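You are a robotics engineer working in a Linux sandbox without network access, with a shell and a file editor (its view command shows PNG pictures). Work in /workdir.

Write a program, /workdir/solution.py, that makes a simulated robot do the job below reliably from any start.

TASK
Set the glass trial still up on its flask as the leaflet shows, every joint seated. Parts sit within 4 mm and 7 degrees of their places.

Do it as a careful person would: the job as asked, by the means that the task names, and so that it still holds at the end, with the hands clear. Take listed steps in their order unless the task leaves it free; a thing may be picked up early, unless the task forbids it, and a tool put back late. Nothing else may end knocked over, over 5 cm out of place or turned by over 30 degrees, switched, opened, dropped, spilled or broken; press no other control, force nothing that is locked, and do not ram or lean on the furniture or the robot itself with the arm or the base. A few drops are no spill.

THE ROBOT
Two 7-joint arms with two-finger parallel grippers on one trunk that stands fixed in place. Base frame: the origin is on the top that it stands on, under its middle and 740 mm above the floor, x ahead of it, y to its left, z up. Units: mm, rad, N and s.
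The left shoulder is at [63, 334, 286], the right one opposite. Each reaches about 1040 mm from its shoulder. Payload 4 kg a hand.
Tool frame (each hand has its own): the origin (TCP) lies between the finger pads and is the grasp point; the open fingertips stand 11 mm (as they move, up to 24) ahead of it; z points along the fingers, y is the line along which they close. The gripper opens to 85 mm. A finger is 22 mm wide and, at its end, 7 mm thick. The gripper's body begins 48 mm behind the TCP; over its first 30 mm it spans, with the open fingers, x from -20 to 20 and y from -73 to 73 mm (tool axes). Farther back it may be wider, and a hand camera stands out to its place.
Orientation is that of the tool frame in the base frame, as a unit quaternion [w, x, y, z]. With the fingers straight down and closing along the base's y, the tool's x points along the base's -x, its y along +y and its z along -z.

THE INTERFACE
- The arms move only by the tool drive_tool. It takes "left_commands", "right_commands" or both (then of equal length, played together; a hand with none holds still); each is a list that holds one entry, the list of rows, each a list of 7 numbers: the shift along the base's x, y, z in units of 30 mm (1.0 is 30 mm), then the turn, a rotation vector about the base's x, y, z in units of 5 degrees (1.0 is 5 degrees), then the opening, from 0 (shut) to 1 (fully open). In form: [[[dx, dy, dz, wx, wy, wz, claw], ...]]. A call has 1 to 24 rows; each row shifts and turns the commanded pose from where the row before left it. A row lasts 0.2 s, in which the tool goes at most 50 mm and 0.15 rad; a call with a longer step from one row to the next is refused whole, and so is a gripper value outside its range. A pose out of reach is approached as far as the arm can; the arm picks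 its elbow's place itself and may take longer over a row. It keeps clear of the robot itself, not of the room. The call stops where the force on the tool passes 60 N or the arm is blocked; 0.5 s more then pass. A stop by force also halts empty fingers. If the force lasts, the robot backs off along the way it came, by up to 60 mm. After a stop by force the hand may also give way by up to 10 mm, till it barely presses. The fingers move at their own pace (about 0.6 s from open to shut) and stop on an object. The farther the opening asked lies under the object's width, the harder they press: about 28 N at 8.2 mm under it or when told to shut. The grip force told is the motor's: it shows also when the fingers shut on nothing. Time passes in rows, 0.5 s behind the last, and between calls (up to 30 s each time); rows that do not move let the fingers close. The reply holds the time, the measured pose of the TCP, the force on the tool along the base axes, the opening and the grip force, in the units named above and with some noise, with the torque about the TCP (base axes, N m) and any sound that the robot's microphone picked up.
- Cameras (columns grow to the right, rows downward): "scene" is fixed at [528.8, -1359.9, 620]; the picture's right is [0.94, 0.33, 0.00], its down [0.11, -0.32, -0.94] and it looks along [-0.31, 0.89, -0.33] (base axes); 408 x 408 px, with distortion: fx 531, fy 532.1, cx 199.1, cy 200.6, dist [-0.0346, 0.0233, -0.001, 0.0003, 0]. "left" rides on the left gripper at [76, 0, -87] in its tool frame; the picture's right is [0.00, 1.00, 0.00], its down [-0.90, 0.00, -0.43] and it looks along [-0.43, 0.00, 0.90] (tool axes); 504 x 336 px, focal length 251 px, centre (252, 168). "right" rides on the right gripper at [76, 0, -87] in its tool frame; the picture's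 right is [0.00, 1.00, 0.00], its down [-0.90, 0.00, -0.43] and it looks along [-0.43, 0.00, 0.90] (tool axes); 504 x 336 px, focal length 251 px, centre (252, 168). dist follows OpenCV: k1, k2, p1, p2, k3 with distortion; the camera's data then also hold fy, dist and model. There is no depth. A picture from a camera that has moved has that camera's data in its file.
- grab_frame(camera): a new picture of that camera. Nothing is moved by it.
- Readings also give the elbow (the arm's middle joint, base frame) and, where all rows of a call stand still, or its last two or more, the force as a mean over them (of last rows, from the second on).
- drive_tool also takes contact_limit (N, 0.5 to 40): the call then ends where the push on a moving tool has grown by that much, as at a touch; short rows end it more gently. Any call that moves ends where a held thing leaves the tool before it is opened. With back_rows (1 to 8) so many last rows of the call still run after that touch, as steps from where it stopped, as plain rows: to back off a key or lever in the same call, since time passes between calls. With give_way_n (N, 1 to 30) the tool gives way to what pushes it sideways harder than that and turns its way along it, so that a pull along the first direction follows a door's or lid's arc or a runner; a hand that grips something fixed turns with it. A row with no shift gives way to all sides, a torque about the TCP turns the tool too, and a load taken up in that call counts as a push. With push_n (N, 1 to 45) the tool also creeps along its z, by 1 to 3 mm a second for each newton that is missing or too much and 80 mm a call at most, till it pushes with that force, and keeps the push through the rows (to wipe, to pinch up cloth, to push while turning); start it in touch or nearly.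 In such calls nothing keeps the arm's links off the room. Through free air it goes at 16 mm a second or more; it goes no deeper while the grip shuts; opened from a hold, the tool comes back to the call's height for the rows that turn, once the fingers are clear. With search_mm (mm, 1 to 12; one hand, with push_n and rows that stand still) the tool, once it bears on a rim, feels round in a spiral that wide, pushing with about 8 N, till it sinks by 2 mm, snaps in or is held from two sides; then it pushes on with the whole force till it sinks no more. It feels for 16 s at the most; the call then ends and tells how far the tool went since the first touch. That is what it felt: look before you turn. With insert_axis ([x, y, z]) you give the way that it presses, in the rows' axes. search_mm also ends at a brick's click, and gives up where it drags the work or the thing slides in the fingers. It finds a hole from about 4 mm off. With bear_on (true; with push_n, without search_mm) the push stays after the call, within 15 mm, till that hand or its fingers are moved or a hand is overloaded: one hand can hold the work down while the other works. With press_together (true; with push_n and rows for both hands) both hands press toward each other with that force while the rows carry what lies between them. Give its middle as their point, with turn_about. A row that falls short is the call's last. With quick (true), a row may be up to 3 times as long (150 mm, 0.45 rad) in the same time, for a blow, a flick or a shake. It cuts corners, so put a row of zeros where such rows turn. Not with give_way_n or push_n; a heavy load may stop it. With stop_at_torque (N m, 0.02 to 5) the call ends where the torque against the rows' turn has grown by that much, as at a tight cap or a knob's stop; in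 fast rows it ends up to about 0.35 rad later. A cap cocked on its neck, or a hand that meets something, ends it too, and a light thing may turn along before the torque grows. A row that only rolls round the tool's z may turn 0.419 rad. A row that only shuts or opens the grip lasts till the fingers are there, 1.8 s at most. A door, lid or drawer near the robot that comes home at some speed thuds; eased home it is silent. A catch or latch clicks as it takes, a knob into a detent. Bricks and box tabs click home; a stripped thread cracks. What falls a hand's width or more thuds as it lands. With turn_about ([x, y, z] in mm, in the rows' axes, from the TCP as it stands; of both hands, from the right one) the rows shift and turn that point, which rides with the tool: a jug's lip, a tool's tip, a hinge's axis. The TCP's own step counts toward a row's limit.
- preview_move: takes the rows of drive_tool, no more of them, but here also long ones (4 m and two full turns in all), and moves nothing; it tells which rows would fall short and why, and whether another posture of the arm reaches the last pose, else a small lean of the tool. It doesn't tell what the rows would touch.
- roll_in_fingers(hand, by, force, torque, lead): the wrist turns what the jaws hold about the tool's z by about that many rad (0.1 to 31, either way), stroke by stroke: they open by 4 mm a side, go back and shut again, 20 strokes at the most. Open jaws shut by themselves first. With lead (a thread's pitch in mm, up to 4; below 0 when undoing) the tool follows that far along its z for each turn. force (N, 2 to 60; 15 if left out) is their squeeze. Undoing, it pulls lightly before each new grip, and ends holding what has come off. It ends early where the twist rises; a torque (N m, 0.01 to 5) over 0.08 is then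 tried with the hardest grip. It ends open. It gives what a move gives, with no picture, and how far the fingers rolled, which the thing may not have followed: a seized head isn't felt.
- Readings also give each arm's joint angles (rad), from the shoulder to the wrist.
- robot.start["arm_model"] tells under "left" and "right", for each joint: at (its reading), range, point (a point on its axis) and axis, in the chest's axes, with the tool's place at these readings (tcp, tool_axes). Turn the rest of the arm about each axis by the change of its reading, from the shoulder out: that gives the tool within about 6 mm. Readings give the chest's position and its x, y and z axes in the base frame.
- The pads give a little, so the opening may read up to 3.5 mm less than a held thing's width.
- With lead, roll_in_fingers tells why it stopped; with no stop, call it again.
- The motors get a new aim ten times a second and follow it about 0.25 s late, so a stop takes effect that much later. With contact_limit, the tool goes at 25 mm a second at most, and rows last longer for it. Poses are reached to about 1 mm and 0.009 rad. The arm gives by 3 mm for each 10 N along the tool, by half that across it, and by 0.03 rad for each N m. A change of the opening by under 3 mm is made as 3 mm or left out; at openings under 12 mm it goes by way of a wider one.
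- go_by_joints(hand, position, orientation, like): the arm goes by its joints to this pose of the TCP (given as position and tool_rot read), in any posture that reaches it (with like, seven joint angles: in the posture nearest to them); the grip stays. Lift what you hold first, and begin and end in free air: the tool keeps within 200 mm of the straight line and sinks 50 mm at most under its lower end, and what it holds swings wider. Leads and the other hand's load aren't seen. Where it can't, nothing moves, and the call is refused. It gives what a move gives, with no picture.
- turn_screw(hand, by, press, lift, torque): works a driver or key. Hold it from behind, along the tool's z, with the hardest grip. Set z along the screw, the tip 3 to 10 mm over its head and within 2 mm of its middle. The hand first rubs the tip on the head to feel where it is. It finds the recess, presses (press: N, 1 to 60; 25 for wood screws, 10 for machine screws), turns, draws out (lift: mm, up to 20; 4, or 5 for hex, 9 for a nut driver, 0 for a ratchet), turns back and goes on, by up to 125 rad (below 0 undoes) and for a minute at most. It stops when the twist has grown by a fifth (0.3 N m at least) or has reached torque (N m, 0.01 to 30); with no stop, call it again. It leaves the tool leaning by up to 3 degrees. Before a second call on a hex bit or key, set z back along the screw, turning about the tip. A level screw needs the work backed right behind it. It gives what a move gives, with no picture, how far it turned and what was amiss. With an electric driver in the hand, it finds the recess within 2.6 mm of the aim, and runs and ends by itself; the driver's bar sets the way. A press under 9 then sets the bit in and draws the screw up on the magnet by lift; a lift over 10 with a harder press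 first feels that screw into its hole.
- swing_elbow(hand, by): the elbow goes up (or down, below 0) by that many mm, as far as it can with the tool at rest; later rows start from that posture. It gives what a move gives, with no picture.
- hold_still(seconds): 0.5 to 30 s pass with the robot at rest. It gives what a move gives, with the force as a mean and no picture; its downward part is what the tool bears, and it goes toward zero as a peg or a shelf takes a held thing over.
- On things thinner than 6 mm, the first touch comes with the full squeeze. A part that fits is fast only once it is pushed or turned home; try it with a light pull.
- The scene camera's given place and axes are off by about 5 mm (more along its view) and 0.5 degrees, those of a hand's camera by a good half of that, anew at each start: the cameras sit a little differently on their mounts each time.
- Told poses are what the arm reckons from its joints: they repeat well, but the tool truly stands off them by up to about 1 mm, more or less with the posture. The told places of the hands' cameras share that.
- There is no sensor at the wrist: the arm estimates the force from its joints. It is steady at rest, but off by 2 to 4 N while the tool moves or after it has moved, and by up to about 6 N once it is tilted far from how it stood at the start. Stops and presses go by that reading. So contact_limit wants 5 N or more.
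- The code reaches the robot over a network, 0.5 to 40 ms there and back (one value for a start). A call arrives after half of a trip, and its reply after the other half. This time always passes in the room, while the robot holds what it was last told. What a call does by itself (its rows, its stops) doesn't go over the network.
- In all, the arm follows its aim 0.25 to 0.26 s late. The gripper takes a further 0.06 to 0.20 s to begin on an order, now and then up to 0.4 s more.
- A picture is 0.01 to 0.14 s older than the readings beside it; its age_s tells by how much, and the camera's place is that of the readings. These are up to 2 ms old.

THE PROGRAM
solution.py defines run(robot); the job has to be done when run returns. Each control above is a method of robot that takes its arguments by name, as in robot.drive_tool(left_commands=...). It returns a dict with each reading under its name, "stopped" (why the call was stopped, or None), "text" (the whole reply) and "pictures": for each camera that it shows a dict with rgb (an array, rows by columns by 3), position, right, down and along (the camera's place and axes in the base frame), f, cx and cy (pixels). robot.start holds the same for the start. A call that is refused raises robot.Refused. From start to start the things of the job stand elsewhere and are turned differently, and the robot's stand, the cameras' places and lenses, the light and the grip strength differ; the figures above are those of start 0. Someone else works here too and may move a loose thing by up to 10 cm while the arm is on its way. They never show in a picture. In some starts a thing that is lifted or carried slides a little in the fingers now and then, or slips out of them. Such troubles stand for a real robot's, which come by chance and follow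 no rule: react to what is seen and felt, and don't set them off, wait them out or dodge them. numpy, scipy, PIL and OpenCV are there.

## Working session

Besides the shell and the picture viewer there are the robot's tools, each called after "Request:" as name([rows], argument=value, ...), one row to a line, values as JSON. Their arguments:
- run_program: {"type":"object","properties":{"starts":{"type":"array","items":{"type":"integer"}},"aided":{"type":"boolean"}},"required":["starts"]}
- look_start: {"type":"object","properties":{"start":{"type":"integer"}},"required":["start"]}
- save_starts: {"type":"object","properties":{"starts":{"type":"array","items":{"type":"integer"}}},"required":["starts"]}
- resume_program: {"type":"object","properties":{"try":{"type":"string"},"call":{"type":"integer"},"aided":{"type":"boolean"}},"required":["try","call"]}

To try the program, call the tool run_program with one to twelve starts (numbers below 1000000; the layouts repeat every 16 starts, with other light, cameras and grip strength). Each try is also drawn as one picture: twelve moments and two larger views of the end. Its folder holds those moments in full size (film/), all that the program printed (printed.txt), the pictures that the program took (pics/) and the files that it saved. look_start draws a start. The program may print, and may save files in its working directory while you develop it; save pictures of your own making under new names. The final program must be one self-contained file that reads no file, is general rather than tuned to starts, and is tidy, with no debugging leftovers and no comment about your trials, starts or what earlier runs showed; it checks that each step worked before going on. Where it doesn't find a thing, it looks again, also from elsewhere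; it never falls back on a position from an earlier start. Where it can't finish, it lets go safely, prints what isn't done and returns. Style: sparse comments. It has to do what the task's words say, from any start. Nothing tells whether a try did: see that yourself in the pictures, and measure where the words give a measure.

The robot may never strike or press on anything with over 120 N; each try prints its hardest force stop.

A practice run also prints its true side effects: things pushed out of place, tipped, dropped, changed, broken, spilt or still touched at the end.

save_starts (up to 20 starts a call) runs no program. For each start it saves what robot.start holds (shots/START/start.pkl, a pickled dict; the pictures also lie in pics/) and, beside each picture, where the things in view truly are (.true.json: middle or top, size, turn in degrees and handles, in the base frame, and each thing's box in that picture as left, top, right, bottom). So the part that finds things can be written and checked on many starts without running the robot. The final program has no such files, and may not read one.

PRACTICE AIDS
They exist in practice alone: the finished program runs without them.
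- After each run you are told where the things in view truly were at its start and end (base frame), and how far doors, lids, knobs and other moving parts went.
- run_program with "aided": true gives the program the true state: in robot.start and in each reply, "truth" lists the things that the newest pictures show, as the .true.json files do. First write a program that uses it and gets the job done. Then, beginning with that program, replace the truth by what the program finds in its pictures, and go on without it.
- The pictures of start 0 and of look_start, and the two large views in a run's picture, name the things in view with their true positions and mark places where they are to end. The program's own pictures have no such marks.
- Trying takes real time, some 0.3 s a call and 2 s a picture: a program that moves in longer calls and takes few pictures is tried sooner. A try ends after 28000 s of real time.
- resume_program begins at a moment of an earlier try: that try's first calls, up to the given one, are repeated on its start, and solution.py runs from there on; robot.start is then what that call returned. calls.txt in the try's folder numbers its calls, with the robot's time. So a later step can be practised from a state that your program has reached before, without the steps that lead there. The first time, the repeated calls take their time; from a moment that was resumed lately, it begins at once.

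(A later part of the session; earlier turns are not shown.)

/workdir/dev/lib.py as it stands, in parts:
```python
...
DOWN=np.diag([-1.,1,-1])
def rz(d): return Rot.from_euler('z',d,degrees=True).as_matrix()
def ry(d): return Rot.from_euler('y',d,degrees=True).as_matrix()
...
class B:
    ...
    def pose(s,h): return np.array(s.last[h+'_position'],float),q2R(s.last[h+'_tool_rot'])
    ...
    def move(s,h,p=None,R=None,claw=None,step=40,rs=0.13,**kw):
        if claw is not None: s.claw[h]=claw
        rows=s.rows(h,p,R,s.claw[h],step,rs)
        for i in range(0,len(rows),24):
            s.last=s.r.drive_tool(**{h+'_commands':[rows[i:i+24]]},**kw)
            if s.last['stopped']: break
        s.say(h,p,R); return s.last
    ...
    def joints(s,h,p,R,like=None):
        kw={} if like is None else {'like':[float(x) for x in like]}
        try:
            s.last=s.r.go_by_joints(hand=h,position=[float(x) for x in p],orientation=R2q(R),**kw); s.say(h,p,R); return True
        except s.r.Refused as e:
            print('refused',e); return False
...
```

Request:
run_program(starts=[0,2,3,4,5,8], aided=true)

```text
start 0: the program ran to its end; ended at 179 s after 130 calls; force stops 0; side effects: none; picture: runs/006_start0/film.png
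truly, at the start (base frame, mm): packed column middle [165.0, 137.0, 66.0], turned 90.0 degrees; still head middle [171.0, -371.0, 68.0], turned 90.0 degrees; cold finger middle [165.0, 5.0, 51.0], turned 90.0 degrees; thermometer adapter middle [165.0, 71.0, 52.0], turned 90.0 degrees; thermometer middle [165.0, -502.0, 81.0], turned 90.0 degrees; feed funnel middle [166.0, -437.0, 76.0], turned 90.0 degrees; stopper middle [165.0, -305.0, 49.0], turned 90.0 degrees
truly, at the end (base frame, mm): packed column middle [115.0, -150.0, 156.0], turned 89.0 degrees; still head middle [171.0, -371.0, 68.0], turned 90.0 degrees; cold finger middle [112.0, -149.0, 216.0], turned 92.0 degrees; thermometer adapter middle [116.0, -190.0, 138.0], turned 90.0 degrees; thermometer middle [117.0, -190.0, 148.0], turned 90.0 degrees; feed funnel middle [117.0, -110.0, 162.0], turned 89.0 degrees; stopper middle [116.0, -111.0, 211.0], turned 91.0 degrees; trial still leaflet middle [-173.0, -340.0, 133.0], turned 87.0 degrees
-0.3, 0.5] w 46.0 0.1 rel [ -54.  156. -303.] y90.0 t0
 160.2 [165.3   6.  142.4]  F [0.6, 0.8, -0.4] w 46.0 0.0 rel [ -0.  -1. -91.] y90.0 t0
 163.0 [164.5   4.5  86.4]  F [0.0, 0.1, 1.0] w 46.0 0.1 rel [  0.   0. -35.] y90.0 t0
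 164.1 [164.5   4.6  86.5]  F [-0.2, 0.2, 1.5] w 23.6 27.8 rel [  0.   0. -36.] y90.0 t0
 165.8 [164.6   4.  141.6]  F [1.8, -0.8, -0.5] w 23.6 27.1 rel [  0.   0. -36.] y90.0 t0
 166.7 [220.3  35.  139.9]  F [2.4, -1.7, 0.5] w 23.6 27.6 rel [  1.   0. -36.] y90.0 t0
 168.8 [ 219.7 -150.4  351.4]  F [1.1, -1.7, -1.5] w 23.6 27.8 rel [  1.   0. -35.] y90.0 t0
 169.9 [ 115.  -150.2  351.8]  F [2.5, 0.9, 1.7] w 23.6 28.0 rel [  1.   0. -36.] y90.0 t1
 170.7 [ 114.1 -150.6  340.5]  F [1.9, -1.3, 2.2] w 23.6 27.6 rel [  1.   1. -36.] y90.0 t0
 173.4 [ 114.2 -151.   287. ]  F [1.1, -0.4, 1.2] w 23.6 27.4 rel [  1.   0. -35.] y90.0 t0
   over seat [-0.3 -0.6 -5.5]
 174.5 [ 114.1 -150.6  282. ]  F [1.3, 1.2, 1.4] w 23.6 27.7 rel [  1.   1. -35.] y90.0 t0
 175.4 [ 114.2 -151.4  286.6]  F [1.6, -0.8, -0.6] w 23.6 28.0 rel [  1.   0. -36.] y90.0 t0
 176.5 [ 114.2 -151.4  286.6]  F [1.7, -0.7, 0.0] w 40.3 0.0 rel [ -2.   2. -71.] y92.0 t5
 177.8 [ 114.3 -151.2  336.9]  F [0.7, -1.5, 1.6] w 40.3 0.1 rel [  -2.    2. -121.] y92.0 t5
 179.3 [200.3 -49.7 380.5]  F [-0.3, -1.3, 1.4] w 40.3 0.0 rel [ -88.  -99. -164.] y92.0 t5
[{'name': 'packed column', 'centre': [115.0, -150.0, 156.0], 'size': [27.0, 27.0, 80.0], 'yaw': 89.0, 'tilt': 0, 'foot_top_z': [116.0, 196.0]}, {'name': 'still head', 'centre': [171.0, -371.0, 68.0], 'size': [42.0, 52.0, 84.0], 'yaw': 90.0, 'tilt': 0, 'foot_top_z': [26.0, 110.0]}, {'name': 'cold finger', 'centre': [112.0, -149.0, 216.0], 'size': [27.0, 27.0, 90.0], 'yaw': 92.0, 'tilt': 5, 'foot_top_z': [169.0, 263.0]}, {'name': 'thermometer adapter', 'centre': [116.0, -190.0, 138.0], 'size': [27.0, 27.0, 52.0], 'yaw': 90.0, 'tilt': 0, 'foot_top_z': [112.0, 164.0]}, {'name': 'thermometer', 'centre': [117.0, -190.0, 148.0], 'size': [13.0, 13.0, 156.0], 'yaw': 90.0, 'tilt':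 0, 'foot_top_z': [70.0, 226.0]}, {'name': 'feed funnel', 'centre': [117.0, -110.0, 162.0], 'size': [30.0, 33.0, 100.0], 'yaw': 89.0, 'tilt': 0, 'foot_top_z': [112.0, 212.0]}, {'name': 'stopper', 'centre': [116.0, -111.0, 211.0], 'size': [27.0, 27.0, 45.0], 'yaw': 91.0, 'tilt': 0, 'foot_top_z': [188.0, 233.0]}, {'name': 'trial still leaflet', 'centre': [-173.0, -340.0, 133.0], 'size': [420.0, 193.0, 265.0], 'yaw': 87.0, 'tilt': 0, 'foot_top_z': [0.0, 265.0]}]

start 2: the program ran to its end; ended at 188 s after 130 calls; force stops 0; side effects: none; picture: runs/006_start2/film.png
truly, at the start (base frame, mm): packed column middle [165.0, 137.0, 66.0], turned 90.0 degrees; still head middle [171.0, -371.0, 68.0], turned 90.0 degrees; cold finger middle [165.0, 5.0, 51.0], turned 90.0 degrees; thermometer adapter middle [165.0, 71.0, 52.0], turned 90.0 degrees; feed funnel middle [166.0, -437.0, 76.0], turned 90.0 degrees; stopper middle [165.0, -305.0, 49.0], turned 90.0 degrees
truly, at the end (base frame, mm): packed column middle [115.0, -150.0, 156.0], turned 82.0 degrees; still head middle [171.0, -371.0, 68.0], turned 90.0 degrees; cold finger middle [114.0, -144.0, 215.0], turned 92.0 degrees; thermometer adapter middle [114.0, -190.0, 138.0], turned 91.0 degrees; thermometer middle [114.0, -190.0, 148.0], turned 74.0 degrees; feed funnel middle [116.0, -110.0, 162.0], turned 90.0 degrees; stopper middle [115.0, -110.0, 211.0], turned 91.0 degrees; trial still leaflet middle [-162.0, -324.0, 133.0], turned 86.0 degrees
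, 1.9] w 46.1 0.0 rel [ -55.  154. -302.] y90.0 t0
 167.2 [165.1   5.5 141.8]  F [1.4, 0.0, -0.1] w 46.1 0.0 rel [ -0.  -0. -91.] y90.0 t0
 169.9 [165.6   4.8  87.3]  F [2.2, -1.8, 1.3] w 46.1 0.1 rel [ -1.   0. -36.] y90.0 t0
 171.6 [165.6   4.8  87.3]  F [2.2, -1.6, 1.3] w 23.7 23.7 rel [ -1.   0. -36.] y90.0 t0
 173.4 [165.8   4.3 141.7]  F [1.2, -0.4, 0.9] w 23.7 23.7 rel [ -1.  -0. -36.] y90.0 t1
 174.4 [219.8  35.1 141. ]  F [-0.7, -1.9, -0.1] w 23.7 23.7 rel [ -1.  -0. -36.] y90.0 t0
 176.5 [ 219.6 -150.3  352.7]  F [2.4, -0.7, 0.9] w 23.7 24.2 rel [ -1.   0. -36.] y90.0 t0
 177.7 [ 115.7 -150.   352.1]  F [1.2, 0.1, 1.6] w 23.7 23.6 rel [ -1.   0. -36.] y90.0 t0
 178.5 [ 115.6 -150.4  342.3]  F [2.1, -0.5, 1.1] w 23.7 23.5 rel [ -2.  -1. -36.] y90.0 t1
 181.5 [ 115.7 -150.7  286.7]  F [1.7, 0.1, -0.3] w 23.7 23.9 rel [ -1.  -0. -36.] y90.0 t0
   over seat [ 0.1 -0.5 -6.6]
 182.6 [ 115.8 -150.6  281.8]  F [1.4, -0.3, 2.2] w 23.7 24.0 rel [ -1.  -0. -36.] y90.0 t0
 183.6 [ 115.7 -150.8  287.2]  F [-0.5, 0.4, 1.4] w 23.7 23.7 rel [ -1.  -0. -36.] y90.0 t0
 184.7 [ 115.9 -150.9  287.2]  F [1.5, -1.5, 1.8] w 40.3 0.1 rel [ -2.   7. -72.] y92.0 t15
 186.1 [ 116.  -150.5  336.7]  F [2.7, -2.3, 0.9] w 40.3 0.0 rel [  -2.    6. -122.] y92.0 t15
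 187.5 [199.8 -50.  380. ]  F [2.1, -2.1, 1.4] w 40.3 0.1 rel [ -86.  -94. -165.] y92.0 t15
[{'name': 'packed column', 'centre': [115.0, -150.0, 156.0], 'size': [27.0, 27.0, 80.0], 'yaw': 82.0, 'tilt': 0, 'foot_top_z': [116.0, 196.0]}, {'name': 'still head', 'centre': [171.0, -371.0, 68.0], 'size': [42.0, 52.0, 84.0], 'yaw': 90.0, 'tilt': 0, 'foot_top_z': [26.0, 110.0]}, {'name': 'cold finger', 'centre': [114.0, -144.0, 215.0], 'size': [27.0, 27.0, 90.0], 'yaw': 92.0, 'tilt': 15, 'foot_top_z': [167.0, 263.0]}, {'name': 'thermometer adapter', 'centre': [114.0, -190.0, 138.0], 'size': [27.0, 27.0, 52.0], 'yaw': 91.0, 'tilt': 0, 'foot_top_z': [112.0, 164.0]}, {'name': 'thermometer', 'centre': [114.0, -190.0, 148.0], 'size': [13.0, 13.0, 156.0], 'yaw': 74.0, 'tilt': 0, 'foot_top_z': [70.0, 226.0]}, {'name': 'feed funnel', 'centre': [116.0, -110.0, 162.0], 'size': [30.0, 33.0, 100.0], 'yaw': 90.0, 'tilt': 0, 'foot_top_z': [112.0, 212.0]}, {'name': 'stopper', 'centre': [115.0, -110.0, 211.0], 'size': [27.0, 27.0, 45.0], 'yaw': 91.0, 'tilt': 0, 'foot_top_z': [188.0, 233.0]}, {'name': 'trial still leaflet', 'centre': [-162.0, -324.0, 133.0], 'size': [420.0, 193.0, 265.0], 'yaw': 86.0, 'tilt': 0, 'foot_top_z': [0.0, 265.0]}]

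start 3: the program ran to its end; ended at 186 s after 128 calls; force stops 0; side effects: none; picture: runs/006_start3/film.png
truly, at the start (base frame, mm): packed column middle [165.0, 137.0, 66.0], turned 90.0 degrees; still head middle [171.0, -371.0, 68.0], turned 90.0 degrees; cold finger middle [165.0, 5.0, 51.0], turned 90.0 degrees; thermometer adapter middle [165.0, 71.0, 52.0], turned 90.0 degrees; thermometer middle [165.0, -502.0, 81.0], turned 90.0 degrees; feed funnel middle [166.0, -437.0, 76.0], turned 90.0 degrees; stopper middle [165.0, -305.0, 49.0], turned 90.0 degrees
truly, at the end (base frame, mm): packed column middle [115.0, -150.0, 156.0], turned 89.0 degrees; still head middle [121.0, -151.0, 214.0], turned 89.0 degrees; cold finger middle [115.0, -151.0, 257.0], turned 90.0 degrees; thermometer adapter middle [115.0, -190.0, 138.0], turned 90.0 degrees; thermometer middle [116.0, -190.0, 148.0], turned 90.0 degrees; feed funnel middle [117.0, -110.0, 162.0], turned 88.0 degrees; stopper middle [115.0, -111.0, 211.0], turned 94.0 degrees; trial still leaflet middle [-149.0, -338.0, 133.0], turned 102.0 degrees
2  86.1]  F [-0.7, -0.3, 0.9] w 45.6 0.0 rel [  0.  -0. -35.] y90.0 t0
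 169.8 [164.8   5.2  86.4]  F [0.6, -2.3, 0.4] w 23.6 41.9 rel [  0.  -0. -35.] y90.0 t0
 171.6 [164.5   5.5 140.3]  F [0.1, -1.8, -1.2] w 23.6 42.0 rel [ -0.  -0. -35.] y90.0 t1
 172.5 [220.5  35.1 140.7]  F [0.2, -2.3, -3.1] w 23.6 42.0 rel [ -0.  -0. -35.] y90.0 t0
 174.6 [ 218.7 -149.9  349.9]  F [1.4, 1.0, 0.1] w 23.6 41.6 rel [  0.  -0. -35.] y90.0 t0
 175.8 [ 115.6 -149.2  352.8]  F [2.1, -1.9, -1.0] w 23.6 41.6 rel [  0.  -1. -35.] y90.0 t1
 176.5 [ 114.6 -150.2  341.1]  F [0.6, -1.2, 1.3] w 23.6 41.9 rel [  0.  -1. -35.] y90.0 t1
 179.5 [ 115.  -150.5  292.3] SHORT [ 0.2 -0.7  5.9] F [0.3, -1.2, 2.5] w 23.6 41.5 rel [  0.  -0. -35.] y90.0 t0 stopped in row 11 (left hand): the force on the tool changed by as much as was asked; the 
   over seat [ 0.2 -0.7 -0.1]
 180.7 [ 114.8 -151.2  292.2] SHORT [-0.2 -0.7  4.9] F [1.3, -0.4, 8.6] w 23.6 41.9 rel [  0.  -1. -35.] y90.0 t0
 181.4 [ 115.  -150.2  292.2]  F [1.3, -1.8, 10.8] w 23.6 41.4 rel [  0.  -1. -35.] y90.0 t0
 182.9 [ 115.1 -150.2  292.2]  F [0.7, -1.0, 1.6] w 40.0 0.0 rel [ -0.  -1. -35.] y90.0 t0
 184.3 [ 114.8 -149.1  337.4] SHORT [-0.3  1.1 -4.8] F [0.8, -0.8, -2.2] w 40.0 0.2 rel [  0.  -2. -80.] y90.0 t0
 185.6 [200.4 -50.1 380.1]  F [0.3, -2.5, 0.0] w 40.0 0.2 rel [ -85. -101. -123.] y90.0 t0
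[{'name': 'packed column', 'centre': [115.0, -150.0, 156.0], 'size': [27.0, 27.0, 80.0], 'yaw': 89.0, 'tilt': 0, 'foot_top_z': [116.0, 196.0]}, {'name': 'still head', 'centre': [121.0, -151.0, 214.0], 'size': [42.0, 52.0, 84.0], 'yaw': 89.0, 'tilt': 0, 'foot_top_z': [172.0, 256.0]}, {'name': 'cold finger', 'centre': [115.0, -151.0, 257.0], 'size': [27.0, 27.0, 90.0], 'yaw': 90.0, 'tilt': 0, 'foot_top_z': [212.0, 302.0]}, {'name': 'thermometer adapter', 'centre': [115.0, -190.0, 138.0], 'size': [27.0, 27.0, 52.0], 'yaw': 90.0, 'tilt': 0, 'foot_top_z': [112.0, 164.0]}, {'name': 'thermometer', 'centre': [116.0, -190.0, 148.0], 'size': [13.0, 13.0, 156.0], 'yaw': 90.0, 'tilt': 0, 'foot_top_z': [70.0, 226.0]}, {'name': 'feed funnel', 'centre': [117.0, -110.0, 162.0], 'size': [30.0, 33.0, 100.0], 'yaw': 88.0, 'tilt': 0, 'foot_top_z': [112.0, 212.0]}, {'name': 'stopper', 'centre': [115.0, -111.0, 211.0], 'size': [27.0, 27.0, 45.0], 'yaw': 94.0, 'tilt': 0, 'foot_top_z': [188.0, 233.0]}, {'name': 'trial still leaflet', 'centre': [-149.0, -338.0, 133.0], 'size': [420.0, 193.0, 265.0], 'yaw': 102.0, 'tilt': 0, 'foot_top_z': [0.0, 265.0]}]

start 4: the program ran to its end; ended at 175 s after 130 calls; force stops 0; side effects: none; picture: runs/006_start4/film.png
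truly, at the start (base frame, mm): packed column middle [165.0, 137.0, 66.0], turned 90.0 degrees; still head middle [171.0, -371.0, 68.0], turned 90.0 degrees; cold finger middle [165.0, 5.0, 51.0], turned 90.0 degrees; thermometer adapter middle [165.0, 71.0, 52.0], turned 90.0 degrees; thermometer middle [165.0, -502.0, 81.0], turned 90.0 degrees; feed funnel middle [166.0, -437.0, 76.0], turned 90.0 degrees; stopper middle [165.0, -305.0, 49.0], turned 90.0 degrees
truly, at the end (base frame, mm): packed column middle [115.0, -150.0, 156.0], turned 83.0 degrees; still head middle [171.0, -371.0, 68.0], turned 90.0 degrees; cold finger middle [114.0, -151.0, 216.0], turned 93.0 degrees; thermometer adapter middle [115.0, -190.0, 138.0], turned 89.0 degrees; thermometer middle [115.0, -190.0, 148.0], turned 90.0 degrees; feed funnel middle [117.0, -110.0, 162.0], turned 89.0 degrees; stopper middle [115.0, -110.0, 211.0], turned 91.0 degrees; trial still leaflet middle [-154.0, -435.0, 133.0], turned 79.0 degrees
2] w 46.1 0.0 rel [ -55.  152. -292.] y90.0 t0
 155.7 [164.9   4.5 142.2]  F [0.6, -0.7, 0.3] w 46.1 0.1 rel [  0.   0. -91.] y90.0 t0
 158.4 [165.1   4.7  86.4]  F [0.1, -0.8, -0.2] w 46.1 0.2 rel [ -0.   0. -35.] y90.0 t0
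 160.1 [164.9   4.5  86.5]  F [0.8, -0.3, -1.3] w 23.7 21.9 rel [  0.   0. -36.] y90.0 t0
 161.8 [164.7   5.1 141.5]  F [-0.9, -0.4, -1.5] w 23.7 21.6 rel [ -1.  -0. -36.] y90.0 t0
 162.7 [221.1  35.2 139.3]  F [-0.2, 0.0, 1.6] w 23.7 22.0 rel [ -0.   1. -35.] y90.0 t0
 164.8 [ 219.7 -151.   351.8]  F [1.3, 0.1, -0.3] w 23.7 21.7 rel [ -1.   1. -36.] y90.0 t1
 165.9 [ 114.3 -150.1  351.3]  F [2.3, -0.9, -1.7] w 23.7 21.7 rel [ -0.   0. -35.] y90.0 t0
 166.7 [ 115.7 -150.9  341. ]  F [0.4, 1.9, -1.3] w 23.7 21.7 rel [  0.  -0. -35.] y90.0 t0
 169.4 [ 114.2 -151.3  286.3]  F [-0.1, 0.2, -1.0] w 23.7 21.7 rel [ -0.   0. -35.] y90.0 t1
   over seat [-0.7 -0.8 -6.2]
 170.5 [ 113.9 -151.4  281.9]  F [0.6, -1.1, -3.5] w 23.7 21.9 rel [  0.   0. -35.] y90.0 t1
 171.4 [ 114.3 -151.3  286.2]  F [0.2, -0.4, -0.3] w 23.7 21.2 rel [ -0.   0. -35.] y90.0 t0
 172.3 [ 114.3 -151.3  286.2]  F [0.2, -0.4, 0.0] w 40.3 0.0 rel [ -0.   0. -70.] y93.0 t1
 173.7 [ 114.5 -150.7  336.2]  F [-0.1, 0.2, 0.1] w 40.3 0.0 rel [  -0.   -0. -120.] y93.0 t0
 175.1 [200.4 -49.8 379.7]  F [-1.3, 0.9, -0.5] w 40.3 0.0 rel [ -86. -101. -164.] y93.0 t0
[{'name': 'packed column', 'centre': [115.0, -150.0, 156.0], 'size': [27.0, 27.0, 80.0], 'yaw': 83.0, 'tilt': 0, 'foot_top_z': [116.0, 196.0]}, {'name': 'still head', 'centre': [171.0, -371.0, 68.0], 'size': [42.0, 52.0, 84.0], 'yaw': 90.0, 'tilt': 0, 'foot_top_z': [26.0, 110.0]}, {'name': 'cold finger', 'centre': [114.0, -151.0, 216.0], 'size': [27.0, 27.0, 90.0], 'yaw': 93.0, 'tilt': 0, 'foot_top_z': [171.0, 261.0]}, {'name': 'thermometer adapter', 'centre': [115.0, -190.0, 138.0], 'size': [27.0, 27.0, 52.0], 'yaw': 89.0, 'tilt': 0, 'foot_top_z': [112.0, 164.0]}, {'name': 'thermometer', 'centre': [115.0, -190.0, 148.0], 'size': [13.0, 13.0, 156.0], 'yaw': 90.0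, 'tilt': 0, 'foot_top_z': [70.0, 226.0]}, {'name': 'feed funnel', 'centre': [117.0, -110.0, 162.0], 'size': [30.0, 33.0, 100.0], 'yaw': 89.0, 'tilt': 0, 'foot_top_z': [112.0, 212.0]}, {'name': 'stopper', 'centre': [115.0, -110.0, 211.0], 'size': [27.0, 27.0, 45.0], 'yaw': 91.0, 'tilt': 0, 'foot_top_z': [188.0, 233.0]}, {'name': 'trial still leaflet', 'centre': [-154.0, -435.0, 133.0], 'size': [420.0, 193.0, 265.0], 'yaw': 79.0, 'tilt': 0, 'foot_top_z': [0.0, 265.0]}]

start 5: the program ran to its end; ended at 181 s after 130 calls; force stops 0; side effects: none; picture: runs/006_start5/film.png
truly, at the start (base frame, mm): packed column middle [165.0, 137.0, 66.0], turned 90.0 degrees; still head middle [171.0, -371.0, 68.0], turned 90.0 degrees; cold finger middle [165.0, 5.0, 51.0], turned 90.0 degrees; thermometer adapter middle [165.0, 71.0, 52.0], turned 90.0 degrees; thermometer middle [165.0, -502.0, 81.0], turned 90.0 degrees; feed funnel middle [167.0, -437.0, 76.0], turned 90.0 degrees; stopper middle [165.0, -305.0, 49.0], turned 90.0 degrees
truly, at the end (base frame, mm): packed column middle [115.0, -150.0, 156.0], turned 90.0 degrees; still head middle [171.0, -371.0, 68.0], turned 90.0 degrees; cold finger middle [110.0, -145.0, 215.0], turned 90.0 degrees; thermometer adapter middle [114.0, -190.0, 138.0], turned 90.0 degrees; thermometer middle [114.0, -190.0, 148.0], turned 90.0 degrees; feed funnel middle [117.0, -110.0, 162.0], turned 90.0 degrees; stopper middle [115.0, -111.0, 211.0], turned 91.0 degrees; trial still leaflet middle [-166.0, -361.0, 133.0], turned 85.0 degrees
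 rel [ -55.  154. -299.] y90.0 t0
 162.0 [164.8   5.6 141.5]  F [-0.6, -1.3, 0.7] w 46.1 0.0 rel [  0.  -1. -90.] y90.0 t0
 164.7 [165.    5.1  86.5]  F [0.7, -1.2, 0.4] w 46.1 0.0 rel [  0.  -0. -36.] y90.0 t0
 165.8 [165.3   4.4  86.7]  F [0.8, -0.5, 1.2] w 23.6 28.2 rel [ -0.   1. -36.] y90.0 t0
 167.6 [165.3   4.2 140.5]  F [-0.8, -1.4, -1.3] w 23.6 27.9 rel [ -0.   1. -36.] y90.0 t1
 168.5 [219.8  34.7 141. ]  F [-0.9, -1.7, -1.3] w 23.6 27.8 rel [  0.   0. -36.] y89.0 t1
 170.6 [ 218.8 -150.6  351.1]  F [0.4, -1.5, -1.0] w 23.6 28.3 rel [  0.   1. -36.] y90.0 t0
 171.9 [ 115.7 -150.6  351.9]  F [-0.4, -1.7, 0.0] w 23.6 27.6 rel [  0.   1. -36.] y90.0 t0
 172.6 [ 115.9 -150.8  341.5]  F [-1.5, -0.6, 0.0] w 23.6 28.3 rel [  0.   1. -36.] y90.0 t0
 175.4 [ 115.  -151.2  286.3]  F [-1.6, -0.7, 0.9] w 23.6 28.0 rel [  0.   0. -35.] y90.0 t1
   over seat [-0.3 -0.6 -6.4]
 176.5 [ 115.  -151.   281.6]  F [-0.5, -2.4, 0.3] w 23.6 27.4 rel [  0.   1. -36.] y90.0 t0
 177.5 [ 114.3 -151.7  286.2]  F [-2.0, -0.7, -0.9] w 23.6 27.8 rel [ -0.   1. -36.] y90.0 t0
 178.4 [ 114.2 -151.7  286.1]  F [-2.0, -0.5, -0.5] w 40.5 0.1 rel [ -4.   7. -71.] y90.0 t15
 179.7 [ 114.4 -151.2  337.1]  F [-0.2, -0.5, -0.6] w 40.5 0.1 rel [  -4.    6. -122.] y90.0 t15
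 181.1 [200.2 -49.5 379.3]  F [-0.7, -1.7, -0.1] w 40.5 0.0 rel [ -90.  -96. -164.] y90.0 t15
[{'name': 'packed column', 'centre': [115.0, -150.0, 156.0], 'size': [27.0, 27.0, 80.0], 'yaw': 90.0, 'tilt': 0, 'foot_top_z': [116.0, 196.0]}, {'name': 'still head', 'centre': [171.0, -371.0, 68.0], 'size': [42.0, 52.0, 84.0], 'yaw': 90.0, 'tilt': 0, 'foot_top_z': [26.0, 110.0]}, {'name': 'cold finger', 'centre': [110.0, -145.0, 215.0], 'size': [27.0, 27.0, 90.0], 'yaw': 90.0, 'tilt': 15, 'foot_top_z': [166.0, 264.0]}, {'name': 'thermometer adapter', 'centre': [114.0, -190.0, 138.0], 'size': [27.0, 27.0, 52.0], 'yaw': 90.0, 'tilt': 0, 'foot_top_z': [112.0, 164.0]}, {'name': 'thermometer', 'centre': [114.0, -190.0, 148.0], 'size': [13.0, 13.0, 156.0], 'yaw': 90.0, 'tilt': 0, 'foot_top_z': [70.0, 226.0]}, {'name': 'feed funnel', 'centre': [117.0, -110.0, 162.0], 'size': [30.0, 33.0, 100.0], 'yaw': 90.0, 'tilt': 0, 'foot_top_z': [112.0, 212.0]}, {'name': 'stopper', 'centre': [115.0, -111.0, 211.0], 'size': [27.0, 27.0, 45.0], 'yaw': 91.0, 'tilt': 0, 'foot_top_z': [188.0, 233.0]}, {'name': 'trial still leaflet', 'centre': [-166.0, -361.0, 133.0], 'size': [420.0, 193.0, 265.0], 'yaw': 85.0, 'tilt': 0, 'foot_top_z': [0.0, 265.0]}]

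start 8: the program ran to its end; ended at 175 s after 130 calls; force stops 0; side effects: none; picture: runs/006_start8/film.png
truly, at the start (base frame, mm): packed column middle [165.0, 137.0, 66.0], turned 90.0 degrees; still head middle [171.0, -371.0, 68.0], turned 90.0 degrees; cold finger middle [165.0, 5.0, 51.0], turned 90.0 degrees; thermometer adapter middle [165.0, 71.0, 52.0], turned 90.0 degrees; thermometer middle [165.0, -502.0, 81.0], turned 90.0 degrees; feed funnel middle [166.0, -437.0, 76.0], turned 90.0 degrees; stopper middle [165.0, -305.0, 49.0], turned 90.0 degrees
truly, at the end (base frame, mm): packed column middle [115.0, -150.0, 156.0], turned 84.0 degrees; still head middle [171.0, -371.0, 68.0], turned 90.0 degrees; cold finger middle [113.0, -151.0, 216.0], turned 92.0 degrees; thermometer adapter middle [116.0, -190.0, 138.0], turned 90.0 degrees; thermometer middle [116.0, -190.0, 148.0], turned 90.0 degrees; feed funnel middle [116.0, -110.0, 162.0], turned 89.0 degrees; stopper middle [114.0, -110.0, 211.0], turned 91.0 degrees; trial still leaflet middle [-164.0, -445.0, 133.0], turned 98.0 degrees
F [1.2, 2.5, 0.4] w 46.1 0.1 rel [ -55.  154. -303.] y90.0 t0
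 155.1 [164.4   5.1 142.4]  F [-0.2, 1.1, 1.5] w 46.1 0.2 rel [  1.  -0. -91.] y90.0 t0
 157.8 [164.9   4.4  86.8]  F [0.0, 1.3, 0.1] w 46.1 0.0 rel [  0.   1. -36.] y90.0 t0
 158.9 [164.9   4.5  87.1]  F [0.2, 1.2, 0.4] w 23.7 29.4 rel [  0.   0. -36.] y90.0 t0
 160.8 [165.1   4.  141.5]  F [0.1, 1.1, -0.3] w 23.7 29.6 rel [ -0.   1. -36.] y90.0 t0
 161.7 [219.7  35.6 140.7]  F [-0.9, 0.2, 0.3] w 23.7 29.9 rel [  0.   0. -36.] y90.0 t0
 163.8 [ 220.7 -151.3  351.8]  F [-0.3, 1.3, 1.2] w 23.7 29.6 rel [ -1.   0. -36.] y90.0 t1
 164.9 [ 114.1 -150.3  352.4]  F [-0.1, 1.0, -0.9] w 23.7 30.0 rel [ -0.   0. -35.] y90.0 t0
 165.6 [ 115.7 -150.4  341.6]  F [0.4, 1.2, 0.3] w 23.7 29.8 rel [  0.   0. -36.] y90.0 t0
 168.3 [ 114.3 -150.9  287.1]  F [0.7, 1.3, 1.6] w 23.7 29.9 rel [ -0.  -0. -36.] y90.0 t0
   over seat [-0.6 -0.4 -6. ]
 169.4 [ 114.3 -151.   281.7]  F [-0.2, 2.0, 0.3] w 23.7 30.0 rel [ -0.   1. -36.] y90.0 t1
 170.3 [ 114.3 -151.   287.1]  F [0.5, 1.9, 0.1] w 23.7 30.2 rel [ -0.   0. -36.] y90.0 t0
 171.4 [ 114.3 -150.9  286.9]  F [0.6, 2.8, 0.0] w 40.0 0.1 rel [ -1.  -0. -71.] y92.0 t1
 173.5 [ 114.  -150.5  336.3]  F [-0.7, 1.5, 1.5] w 40.3 0.1 rel [  -1.   -0. -120.] y92.0 t1
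 174.9 [200.1 -49.6 380.3]  F [0.9, 0.6, 1.4] w 40.3 0.1 rel [ -87. -101. -164.] y92.0 t1
[{'name': 'packed column', 'centre': [115.0, -150.0, 156.0], 'size': [27.0, 27.0, 80.0], 'yaw': 84.0, 'tilt': 0, 'foot_top_z': [116.0, 196.0]}, {'name': 'still head', 'centre': [171.0, -371.0, 68.0], 'size': [42.0, 52.0, 84.0], 'yaw': 90.0, 'tilt': 0, 'foot_top_z': [26.0, 110.0]}, {'name': 'cold finger', 'centre': [113.0, -151.0, 216.0], 'size': [27.0, 27.0, 90.0], 'yaw': 92.0, 'tilt': 1, 'foot_top_z': [171.0, 262.0]}, {'name': 'thermometer adapter', 'centre': [116.0, -190.0, 138.0], 'size': [27.0, 27.0, 52.0], 'yaw': 90.0, 'tilt': 0, 'foot_top_z': [112.0, 164.0]}, {'name': 'thermometer', 'centre': [116.0, -190.0, 148.0], 'size': [13.0, 13.0, 156.0], 'yaw': 90.0, 'tilt': 0, 'foot_top_z': [70.0, 226.0]}, {'name': 'feed funnel', 'centre': [116.0, -110.0, 162.0], 'size': [30.0, 33.0, 100.0], 'yaw': 89.0, 'tilt': 0, 'foot_top_z': [112.0, 212.0]}, {'name': 'stopper', 'centre': [114.0, -110.0, 211.0], 'size': [27.0, 27.0, 45.0], 'yaw': 91.0, 'tilt': 0, 'foot_top_z': [188.0, 233.0]}, {'name': 'trial still leaflet', 'centre': [-164.0, -445.0, 133.0], 'size': [420.0, 193.0, 265.0], 'yaw': 98.0, 'tilt': 0, 'foot_top_z': [0.0, 265.0]}]
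```

```bash
cd /workdir; for s in 0 2 3; do sed -n 1,2p runs/006_start$s/printed.txt|cut -c1-100; done; sed -n '/== still/,/== cold/p' runs/006_start0/printed.txt | cut -c1-120 | head -7;  sed -n '/== thermometer ad/,/== feed/p' runs/006_start2/printed.txt | cut -c1-125; sed -n '/== packed/,/== still/p' runs/006_start2/printed.txt | cut -c1-125 | tail -14; grep -h heard runs/006*/printed.txt | cut -c1-150
```

```text
   5.2 [ -20.  -630.8  346.6]  F [0.0, 0.8, -0.1] w 85.1 0.1
[0.021, -0.473, 1.29, 1.747, 0.469, 1.567, -1.035]
   5.4 [ -20.6 -630.9  346. ]  F [0.8, -1.8, -1.6] w 85.1 0.0
[0.017, -0.478, 1.285, 1.751, 0.471, 1.564, -1.028]
   5.0 [ -20.2 -630.3  346.2]  F [0.3, 0.6, -1.3] w 85.2 0.0
[0.016, -0.485, 1.272, 1.752, 0.478, 1.566, -1.038]
===== still head
 137.0 [ 220.6 -150.8  240.2]  F [2.5, -0.6, 2.0] w 46.0 0.0 rel [ -50. -220. -172.] y90.0 t0
 139.0 [ 219.9 -279.8  201.6]  F [2.1, 0.7, 1.5] w 46.0 0.1 rel [ -49.  -91. -134.] y90.0 t0
 140.2 [ 165.1 -370.8  164.6]  F [2.4, -0.2, 1.4] w 46.0 0.1 rel [  6.  -0. -97.] y90.0 t0
 141.6 [ 164.8 -370.7  163.5] SHORT [-0.2  0.3 53.5] F [1.6, -1.0, -0.1] w 46.0 0.1 rel [  6.  -0. -96.] y90.0 t0
 143.3 [ 165.3 -371.4  163.2]  F [2.4, 0.8, 1.1] w 0.0 22.6 rel [  6.   0. -95.] y90.0 t0
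 145.0 [ 164.4 -371.   217.6]  F [2.3, -0.3, 0.1] w 0.0 22.9 rel [   7.    0. -150.] y90.0 t0
===== thermometer adapter
  21.2 [220.6  -0.4 300. ]  F [-0.3, -0.4, 0.8] w 45.1 0.1 rel [ -56.   71. -248.] y90.0 t0
  22.7 [165.1  71.7 138.7]  F [1.5, 0.8, 1.0] w 45.1 0.1 rel [ -0.  -1. -87.] y90.0 t0
  25.5 [165.1  71.2  84.2]  F [0.6, -1.5, 2.0] w 45.1 0.1 rel [ -0.  -0. -32.] y90.0 t0
  27.1 [165.   71.3  84.1]  F [0.8, -1.5, 2.0] w 20.5 23.9 rel [  0.  -0. -32.] y89.0 t0
  28.9 [165.   71.2 138.9]  F [3.0, -0.1, -1.7] w 20.5 24.0 rel [  0.  -0. -32.] y89.0 t0
  29.8 [220.  101.2 137.9]  F [3.6, 0.8, 0.5] w 20.5 24.5 rel [  0.  -0. -32.] y89.0 t1
  32.0 [ 219.7 -190.3  208.9]  F [1.2, -0.9, 0.3] w 20.5 24.2 rel [ -1.  -1. -32.] y89.0 t1
  33.2 [ 116.  -189.5  209.3]  F [2.5, 1.3, 0.7] w 20.5 24.1 rel [ -1.  -0. -32.] y89.0 t0
  33.9 [ 114.4 -189.3  199.4]  F [3.2, -0.8, 0.7] w 20.5 24.1 rel [ -0.  -1. -32.] y89.0 t0
  36.2 [ 115.  -189.8  170. ] SHORT [ 0.  -0.1  5.9] F [2.1, -0.5, 3.0] w 20.5 23.5 rel [ -1.  -0. -32.] y89.0 t0 stopped in 
   over seat [ 0.  -0.1 -0.1]
  37.4 [ 115.2 -190.6  169.9] SHORT [ 0.2 -0.8  4.9] F [1.8, 1.8, 10.7] w 20.5 23.4 rel [ -1.  -0. -32.] y89.0 t0
  38.1 [ 115.1 -190.6  169.9]  F [2.8, 0.6, 10.2] w 20.5 24.0 rel [ -1.  -0. -32.] y89.0 t0
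  39.1 [ 115.2 -189.1  170. ] SHORT [ 0.2  0.7 -3. ] F [1.5, -1.1, 5.1] w 20.5 23.7 rel [ -1.  -1. -32.] y89.0 t0
  40.2 [ 115.  -189.4  169.9] SHORT [0.  0.4 3.9] F [1.8, 1.4, 11.7] w 20.5 24.2 rel [ -1.  -1. -32.] y89.0 t0
  41.0 [ 114.8 -190.2  170. ]  F [2.6, 3.3, 10.6] w 20.5 23.2 rel [ -1.   0. -32.] y89.0 t0
  42.5 [ 114.8 -190.   169.9]  F [0.8, 0.5, 1.1] w 38.4 0.0 rel [ -1.   0. -32.] y89.0 t0
  43.9 [ 114.6 -189.4  214.6] SHORT [-0.2  0.6 -5.3] F [1.0, 0.6, 0.7] w 38.4 0.2 rel [ -1.  -1. -77.] y89.0 t0
===== thermometer
  45.5 [ 219.2 -189.   214.2]  F [0.8, -0.4, 2.3] w 28.5 0.0
  46.6 [ 220.8 -281.1  200.1]  F [1.9, 0.5, 2.7] w 28.5 0.1
  49.2 [ 166.4 -501.5  195.6]  F [2.1, 1.2, 2.7] w 28.5 0.1
  52.8 [ 164.1 -503.2  138.3]  F [2.3, 0.9, 2.5] w 28.5 0.0 rel [  1.   1. -57.] y90.0 t1
  54.0 [ 164.5 -502.9  137.9]  F [2.4, -1.1, 1.6] w 5.1 21.2 rel [ -0.   1. -57.] y90.0 t1
  55.7 [ 163.3 -502.6  192.5]  F [0.8, -1.7, 3.1] w 5.1 21.1 rel [ -0.   2. -56.] y89.0 t1
  56.8 [ 220.6 -472.9  191.5]  F [4.2, 0.6, 3.6] w 5.1 21.4 rel [ -1.   2. -56.] y89.0 t1
  59.1 [ 219.1 -190.3  314. ]  F [2.4, -1.0, 1.4] w 5.8 21.9 rel [  1.   1. -57.] y86.0 t1
  60.4 [ 114.4 -190.7  314. ]  F [2.4, -0.5, 2.7] w 5.8 21.7 rel [  1.   2. -57.] y85.0 t1
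  61.2 [ 115.7 -190.7  303.6]  F [1.2, -0.3, 3.8] w 5.8 21.2 rel [  0.   2. -57.] y86.0 t1
  66.2 [ 113.5 -191.4  204.8] SHORT [-1.  -1.1  5.9] F [1.2, 0.9, 2.3] w 5.8 21.2 rel [  0.   2. -57.] y85.0 t0 stopped in ro
   over seat [-1.  -1.1 -0.1]
  67.4 [ 113.8 -190.9  204.7] SHORT [0.3 0.5 4.9] F [2.6, 0.1, 9.7] w 5.8 21.5 rel [  0.   2. -57.] y85.0 t0
  68.1 [ 113.9 -191.2  204.9]  F [2.1, -0.6, 11.4] w 5.8 21.1 rel [  0.   2. -57.] y85.0 t1
  69.5 [ 113.9 -191.   204.8]  F [0.7, -2.0, 3.0] w 22.7 0.1 rel [  0.   2. -57.] y85.0 t0
  71.6 [ 113.2 -190.9  249.2] SHORT [-0.7  0.1 -5.6] F [1.5, -0.6, 2.9] w 22.7 0.1 rel [   1.    2. -101.] y85.0 t0
===== feed funnel
 125.9 [164.9 137.  105.9]  F [0.9, -1.5, 1.0] w 45.4 0.0 rel [  0.   0. -40.] y90.0 t0
 127.5 [164.8 137.  106. ]  F [0.9, -1.5, 1.2] w 25.3 23.5 rel [  0.   0. -40.] y90.0 t0
 129.3 [165.  137.  160.3]  F [3.0, -0.7, -0.5] w 25.3 24.2 rel [  1.   0. -40.] y90.0 t1
 130.4 [220.6 166.7 159.9]  F [1.6, -1.7, -0.3] w 25.3 23.6 rel [  0.   0. -40.] y90.0 t1
 132.9 [ 218.8 -149.9  324. ]  F [2.1, -1.2, 1.0] w 25.3 24.0 rel [  0.  -0. -40.] y90.0 t0
 134.1 [ 114.9 -149.4  325.3]  F [3.4, -0.5, 0.6] w 25.3 23.9 rel [  0.   0. -39.] y90.0 t1
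 135.3 [ 115.3 -150.6  225. ]  F [1.6, 0.4, 1.5] w 25.3 24.1 rel [ -0.  -0. -40.] y90.0 t0
 137.7 [ 114.9 -150.3  195.5] SHORT [ 0.1 -0.3  5.5] F [1.7, -1.4, 1.2] w 24.3 23.7 rel [  0.   0. -40.] y82.0 t0 stopped in 
   over seat [ 0.1 -0.3 -0.5]
 138.9 [ 114.5 -150.6  195.5] SHORT [-0.4 -0.3  5. ] F [0.1, 0.1, 9.1] w 24.3 23.5 rel [  0.   1. -40.] y82.0 t0
 139.6 [ 114.6 -150.6  195.5]  F [-0.1, 0.7, 11.0] w 24.3 23.7 rel [  0.   1. -40.] y82.0 t0
 141.0 [ 114.5 -150.4  195.4]  F [1.3, 0.2, 2.2] w 40.3 0.0 rel [  0.   0. -39.] y82.0 t0
 142.3 [ 114.5 -149.7  241.2] SHORT [ 0.   0.7 -4.2] F [3.1, -0.7, -0.6] w 40.3 0.0 rel [  0.  -0. -85.] y82.0 t0
===== still head
```

```bash
cd /workdir/dev; cat > e5.py <<'E'
PARTS=[('thermometer adapter',(165,71,84),-112.5,0,22.5,(115,-190),136),
('thermometer',(165,-502.6,139),-112.5,36,6.5,(115,-190),164),
('feed funnel',(165,-437,122),-112.5,30,24,(115,-110),136),
('stopper',(165,-305,81),-112.5,5,21,(115,-110),212),
('packed column',(165,137,106),-112.5,0,24,(115,-150),140),
('still head',(165,-371,114),-157.5,20,24,(115,-150),196),
('cold finger',(165,5,87),-112.5,0,24,(115,-150),256)]
def ori(y,t): return rz(y)@ry(-t)@DOWN
LOG=open('log.txt','w')
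def log(*a): print(*a,file=LOG,flush=True)
class B2(B):
    name=None; cmd=None
    def rows(s,h,p,R,claw,step,rs):
        p0,R0=s.cmd
        p=p0 if p is None else np.array(p,float); R=R0 if R is None else R
        w=Rot.from_matrix(R@R0.T).as_rotvec()
        n=max(1,int(np.ceil(max(np.linalg.norm(p-p0)/step,np.linalg.norm(w)/rs))))
        s.cmd=(p,R)
        return [[float(x) for x in [*((p-p0)/30/n),*(np.degrees(w)/5/n),claw]]]*n
    def say(s,h,p=None,R=None):
        p1,R1=s.pose(h); L=s.last
        if s.cmd is None or L['stopped'] or (np.linalg.norm(s.cmd[0]-p1)>6): s.cmd=(p1,R1)
        ex=[l for l in L['text'].split('\n') if not l.startswith(('left','right','chest','clock','pictures','truth'))]
        T=[t for t in L.get('truth',[]) if t['name']==s.name]
        e='' if p is None else f'e {(p1-p).round(1)} {np.degrees(Rot.from_matrix(R1@s.cmd[1].T).as_rotvec()).round(1)}'
        log(f"{L['clock']:6.1f}",p1,e,'F',L[h+'_force'],'w',L[h+'_gripper_width'],L[h+'_grasp_force'],*[f"rel {(np.array(t['centre'])-p1).round(1).tolist()} y{t['yaw']} t{t['tilt']}" for t in T],*[x[:90] for x in ex])
    def grab(s,cam,name):
        r=s.r.grab_frame(camera=cam); d=dict(r['pictures'][cam]); d['truth']=r.get('truth')
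        d['tcp']=s.last['left_position']; d['rot']=s.last['left_tool_rot']; d['w']=s.last['left_gripper_width']
        pickle.dump(d,open(name+'.pkl','wb'))
def run(robot):
    b=B2(robot); h='left'
    m=robot.start['arm_model']['right']; q=[0,-0.45,1.3,1.75,0.45,1.55,-1.0]
    p=np.array(m['tcp'])+robot.start['chest position']; R=np.array(m['tool_axes']).T
    for i in range(6,-1,-1):
        Ri=Rot.from_rotvec(np.array(m['axis'][i])*(q[i]-m['at'][i])).as_matrix(); c=np.array(m['point'][i])+robot.start['chest position']
        p=Ri@(p-c)+c; R=Ri@R
    b.joints('right',p,R,q); b.cmd=None
    b.joints(h,np.array([240,90,290.]),ori(180,0),[0.8,0.15,0,1.7,0,1.3,-0.8]); b.grab(h,'s0')
    for i,(p,y,t) in enumerate([((240,-80,290),180,0),((235,-230,280),180,0),((235,-320,250),-155,12)]):
        b.move(h,p,ori(y,t)); b.grab(h,f's{i+1}')
    r=robot.preview_move(left_commands=[[[0,-10,0,0,0,0,1],[0,10,0,0,0,0,1],[-5,0,-5,0,0,0,1]]]); log({k:v for k,v in r.items() if k not in('truth',)})
    for i,(y,t,z) in enumerate([(-230,0,205),(-180,20,190),(-112.5,0,205),(-112.5,25,190)]):
        b.move(h,[115,-150,z],ori(y,t)); b.grab(h,f'c{i}')
    for k,(name,p,yaw,t,w,s,zs) in enumerate(PARTS):
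        log('=====',name); b.name=name; tag=f'p{k}'
        R=ori(yaw,t); p=np.array(p,float)
        zt=max(200,b.pose(h)[0][2])
        b.move(h,[220,b.pose(h)[0][1],zt],R,claw=(w+22)/85)
        if p[1]<-200: b.move(h,[220,-280,200],R)
        b.move(h,p+[0,0,50],R); b.grab(h,tag+'a')
        b.move(h,p,R,step=10,contact_limit=10)
        b.move(h,claw=0); b.grab(h,tag+'b')
        g=b.pose(h)[0]
        ref=97 if name=='thermometer' else 50
        below={'thermometer':94,'cold finger':44}.get(name,24)
        seat=np.array([s[0]+g[0]-p[0],s[1]+g[1]-p[1],zs+g[2]-ref])
        up=54 if below>24 else 36
        b.move(h,g+[0,0,up],R,step=10)
        zc=max(seat[2]+below+15,200)
        if name in('packed column','still head','cold finger'): zc=max(zc,g[2]-50+below+245)
        b.move(h,[230,g[1]+40,g[2]+up],R)
        b.move(h,[250,seat[1],zc],R); b.grab(h,tag+'c')
        b.move(h,[*seat[:2],zc],R)
        b.move(h,seat+[0,0,below+8],R); b.grab(h,tag+'d')
        b.move(h,seat-[0,0,6],R,step=5,contact_limit=8)
        d=b.pose(h)[0]-seat; log('   over seat',d); print(name[:6],d,end='; ')
        if abs(d[2])<3:
            c=b.pose(h)[0]
            b.move(h,c-[0,0,5],R,step=2); b.move(h,c,R,step=3)
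        b.move(h,claw=(w+10)/85); b.grab(h,tag+'e')
        b.move(h,b.pose(h)[0]+[0,0,45],R,step=15); b.grab(h,tag+'f')
    b.move(h,[220,-150,350]); b.move(h,[225,-150,280],ori(180,40),claw=1); b.grab(h,'end')
E
cat lib.py e5.py > ../solution.py
```

```text
(no output)
```

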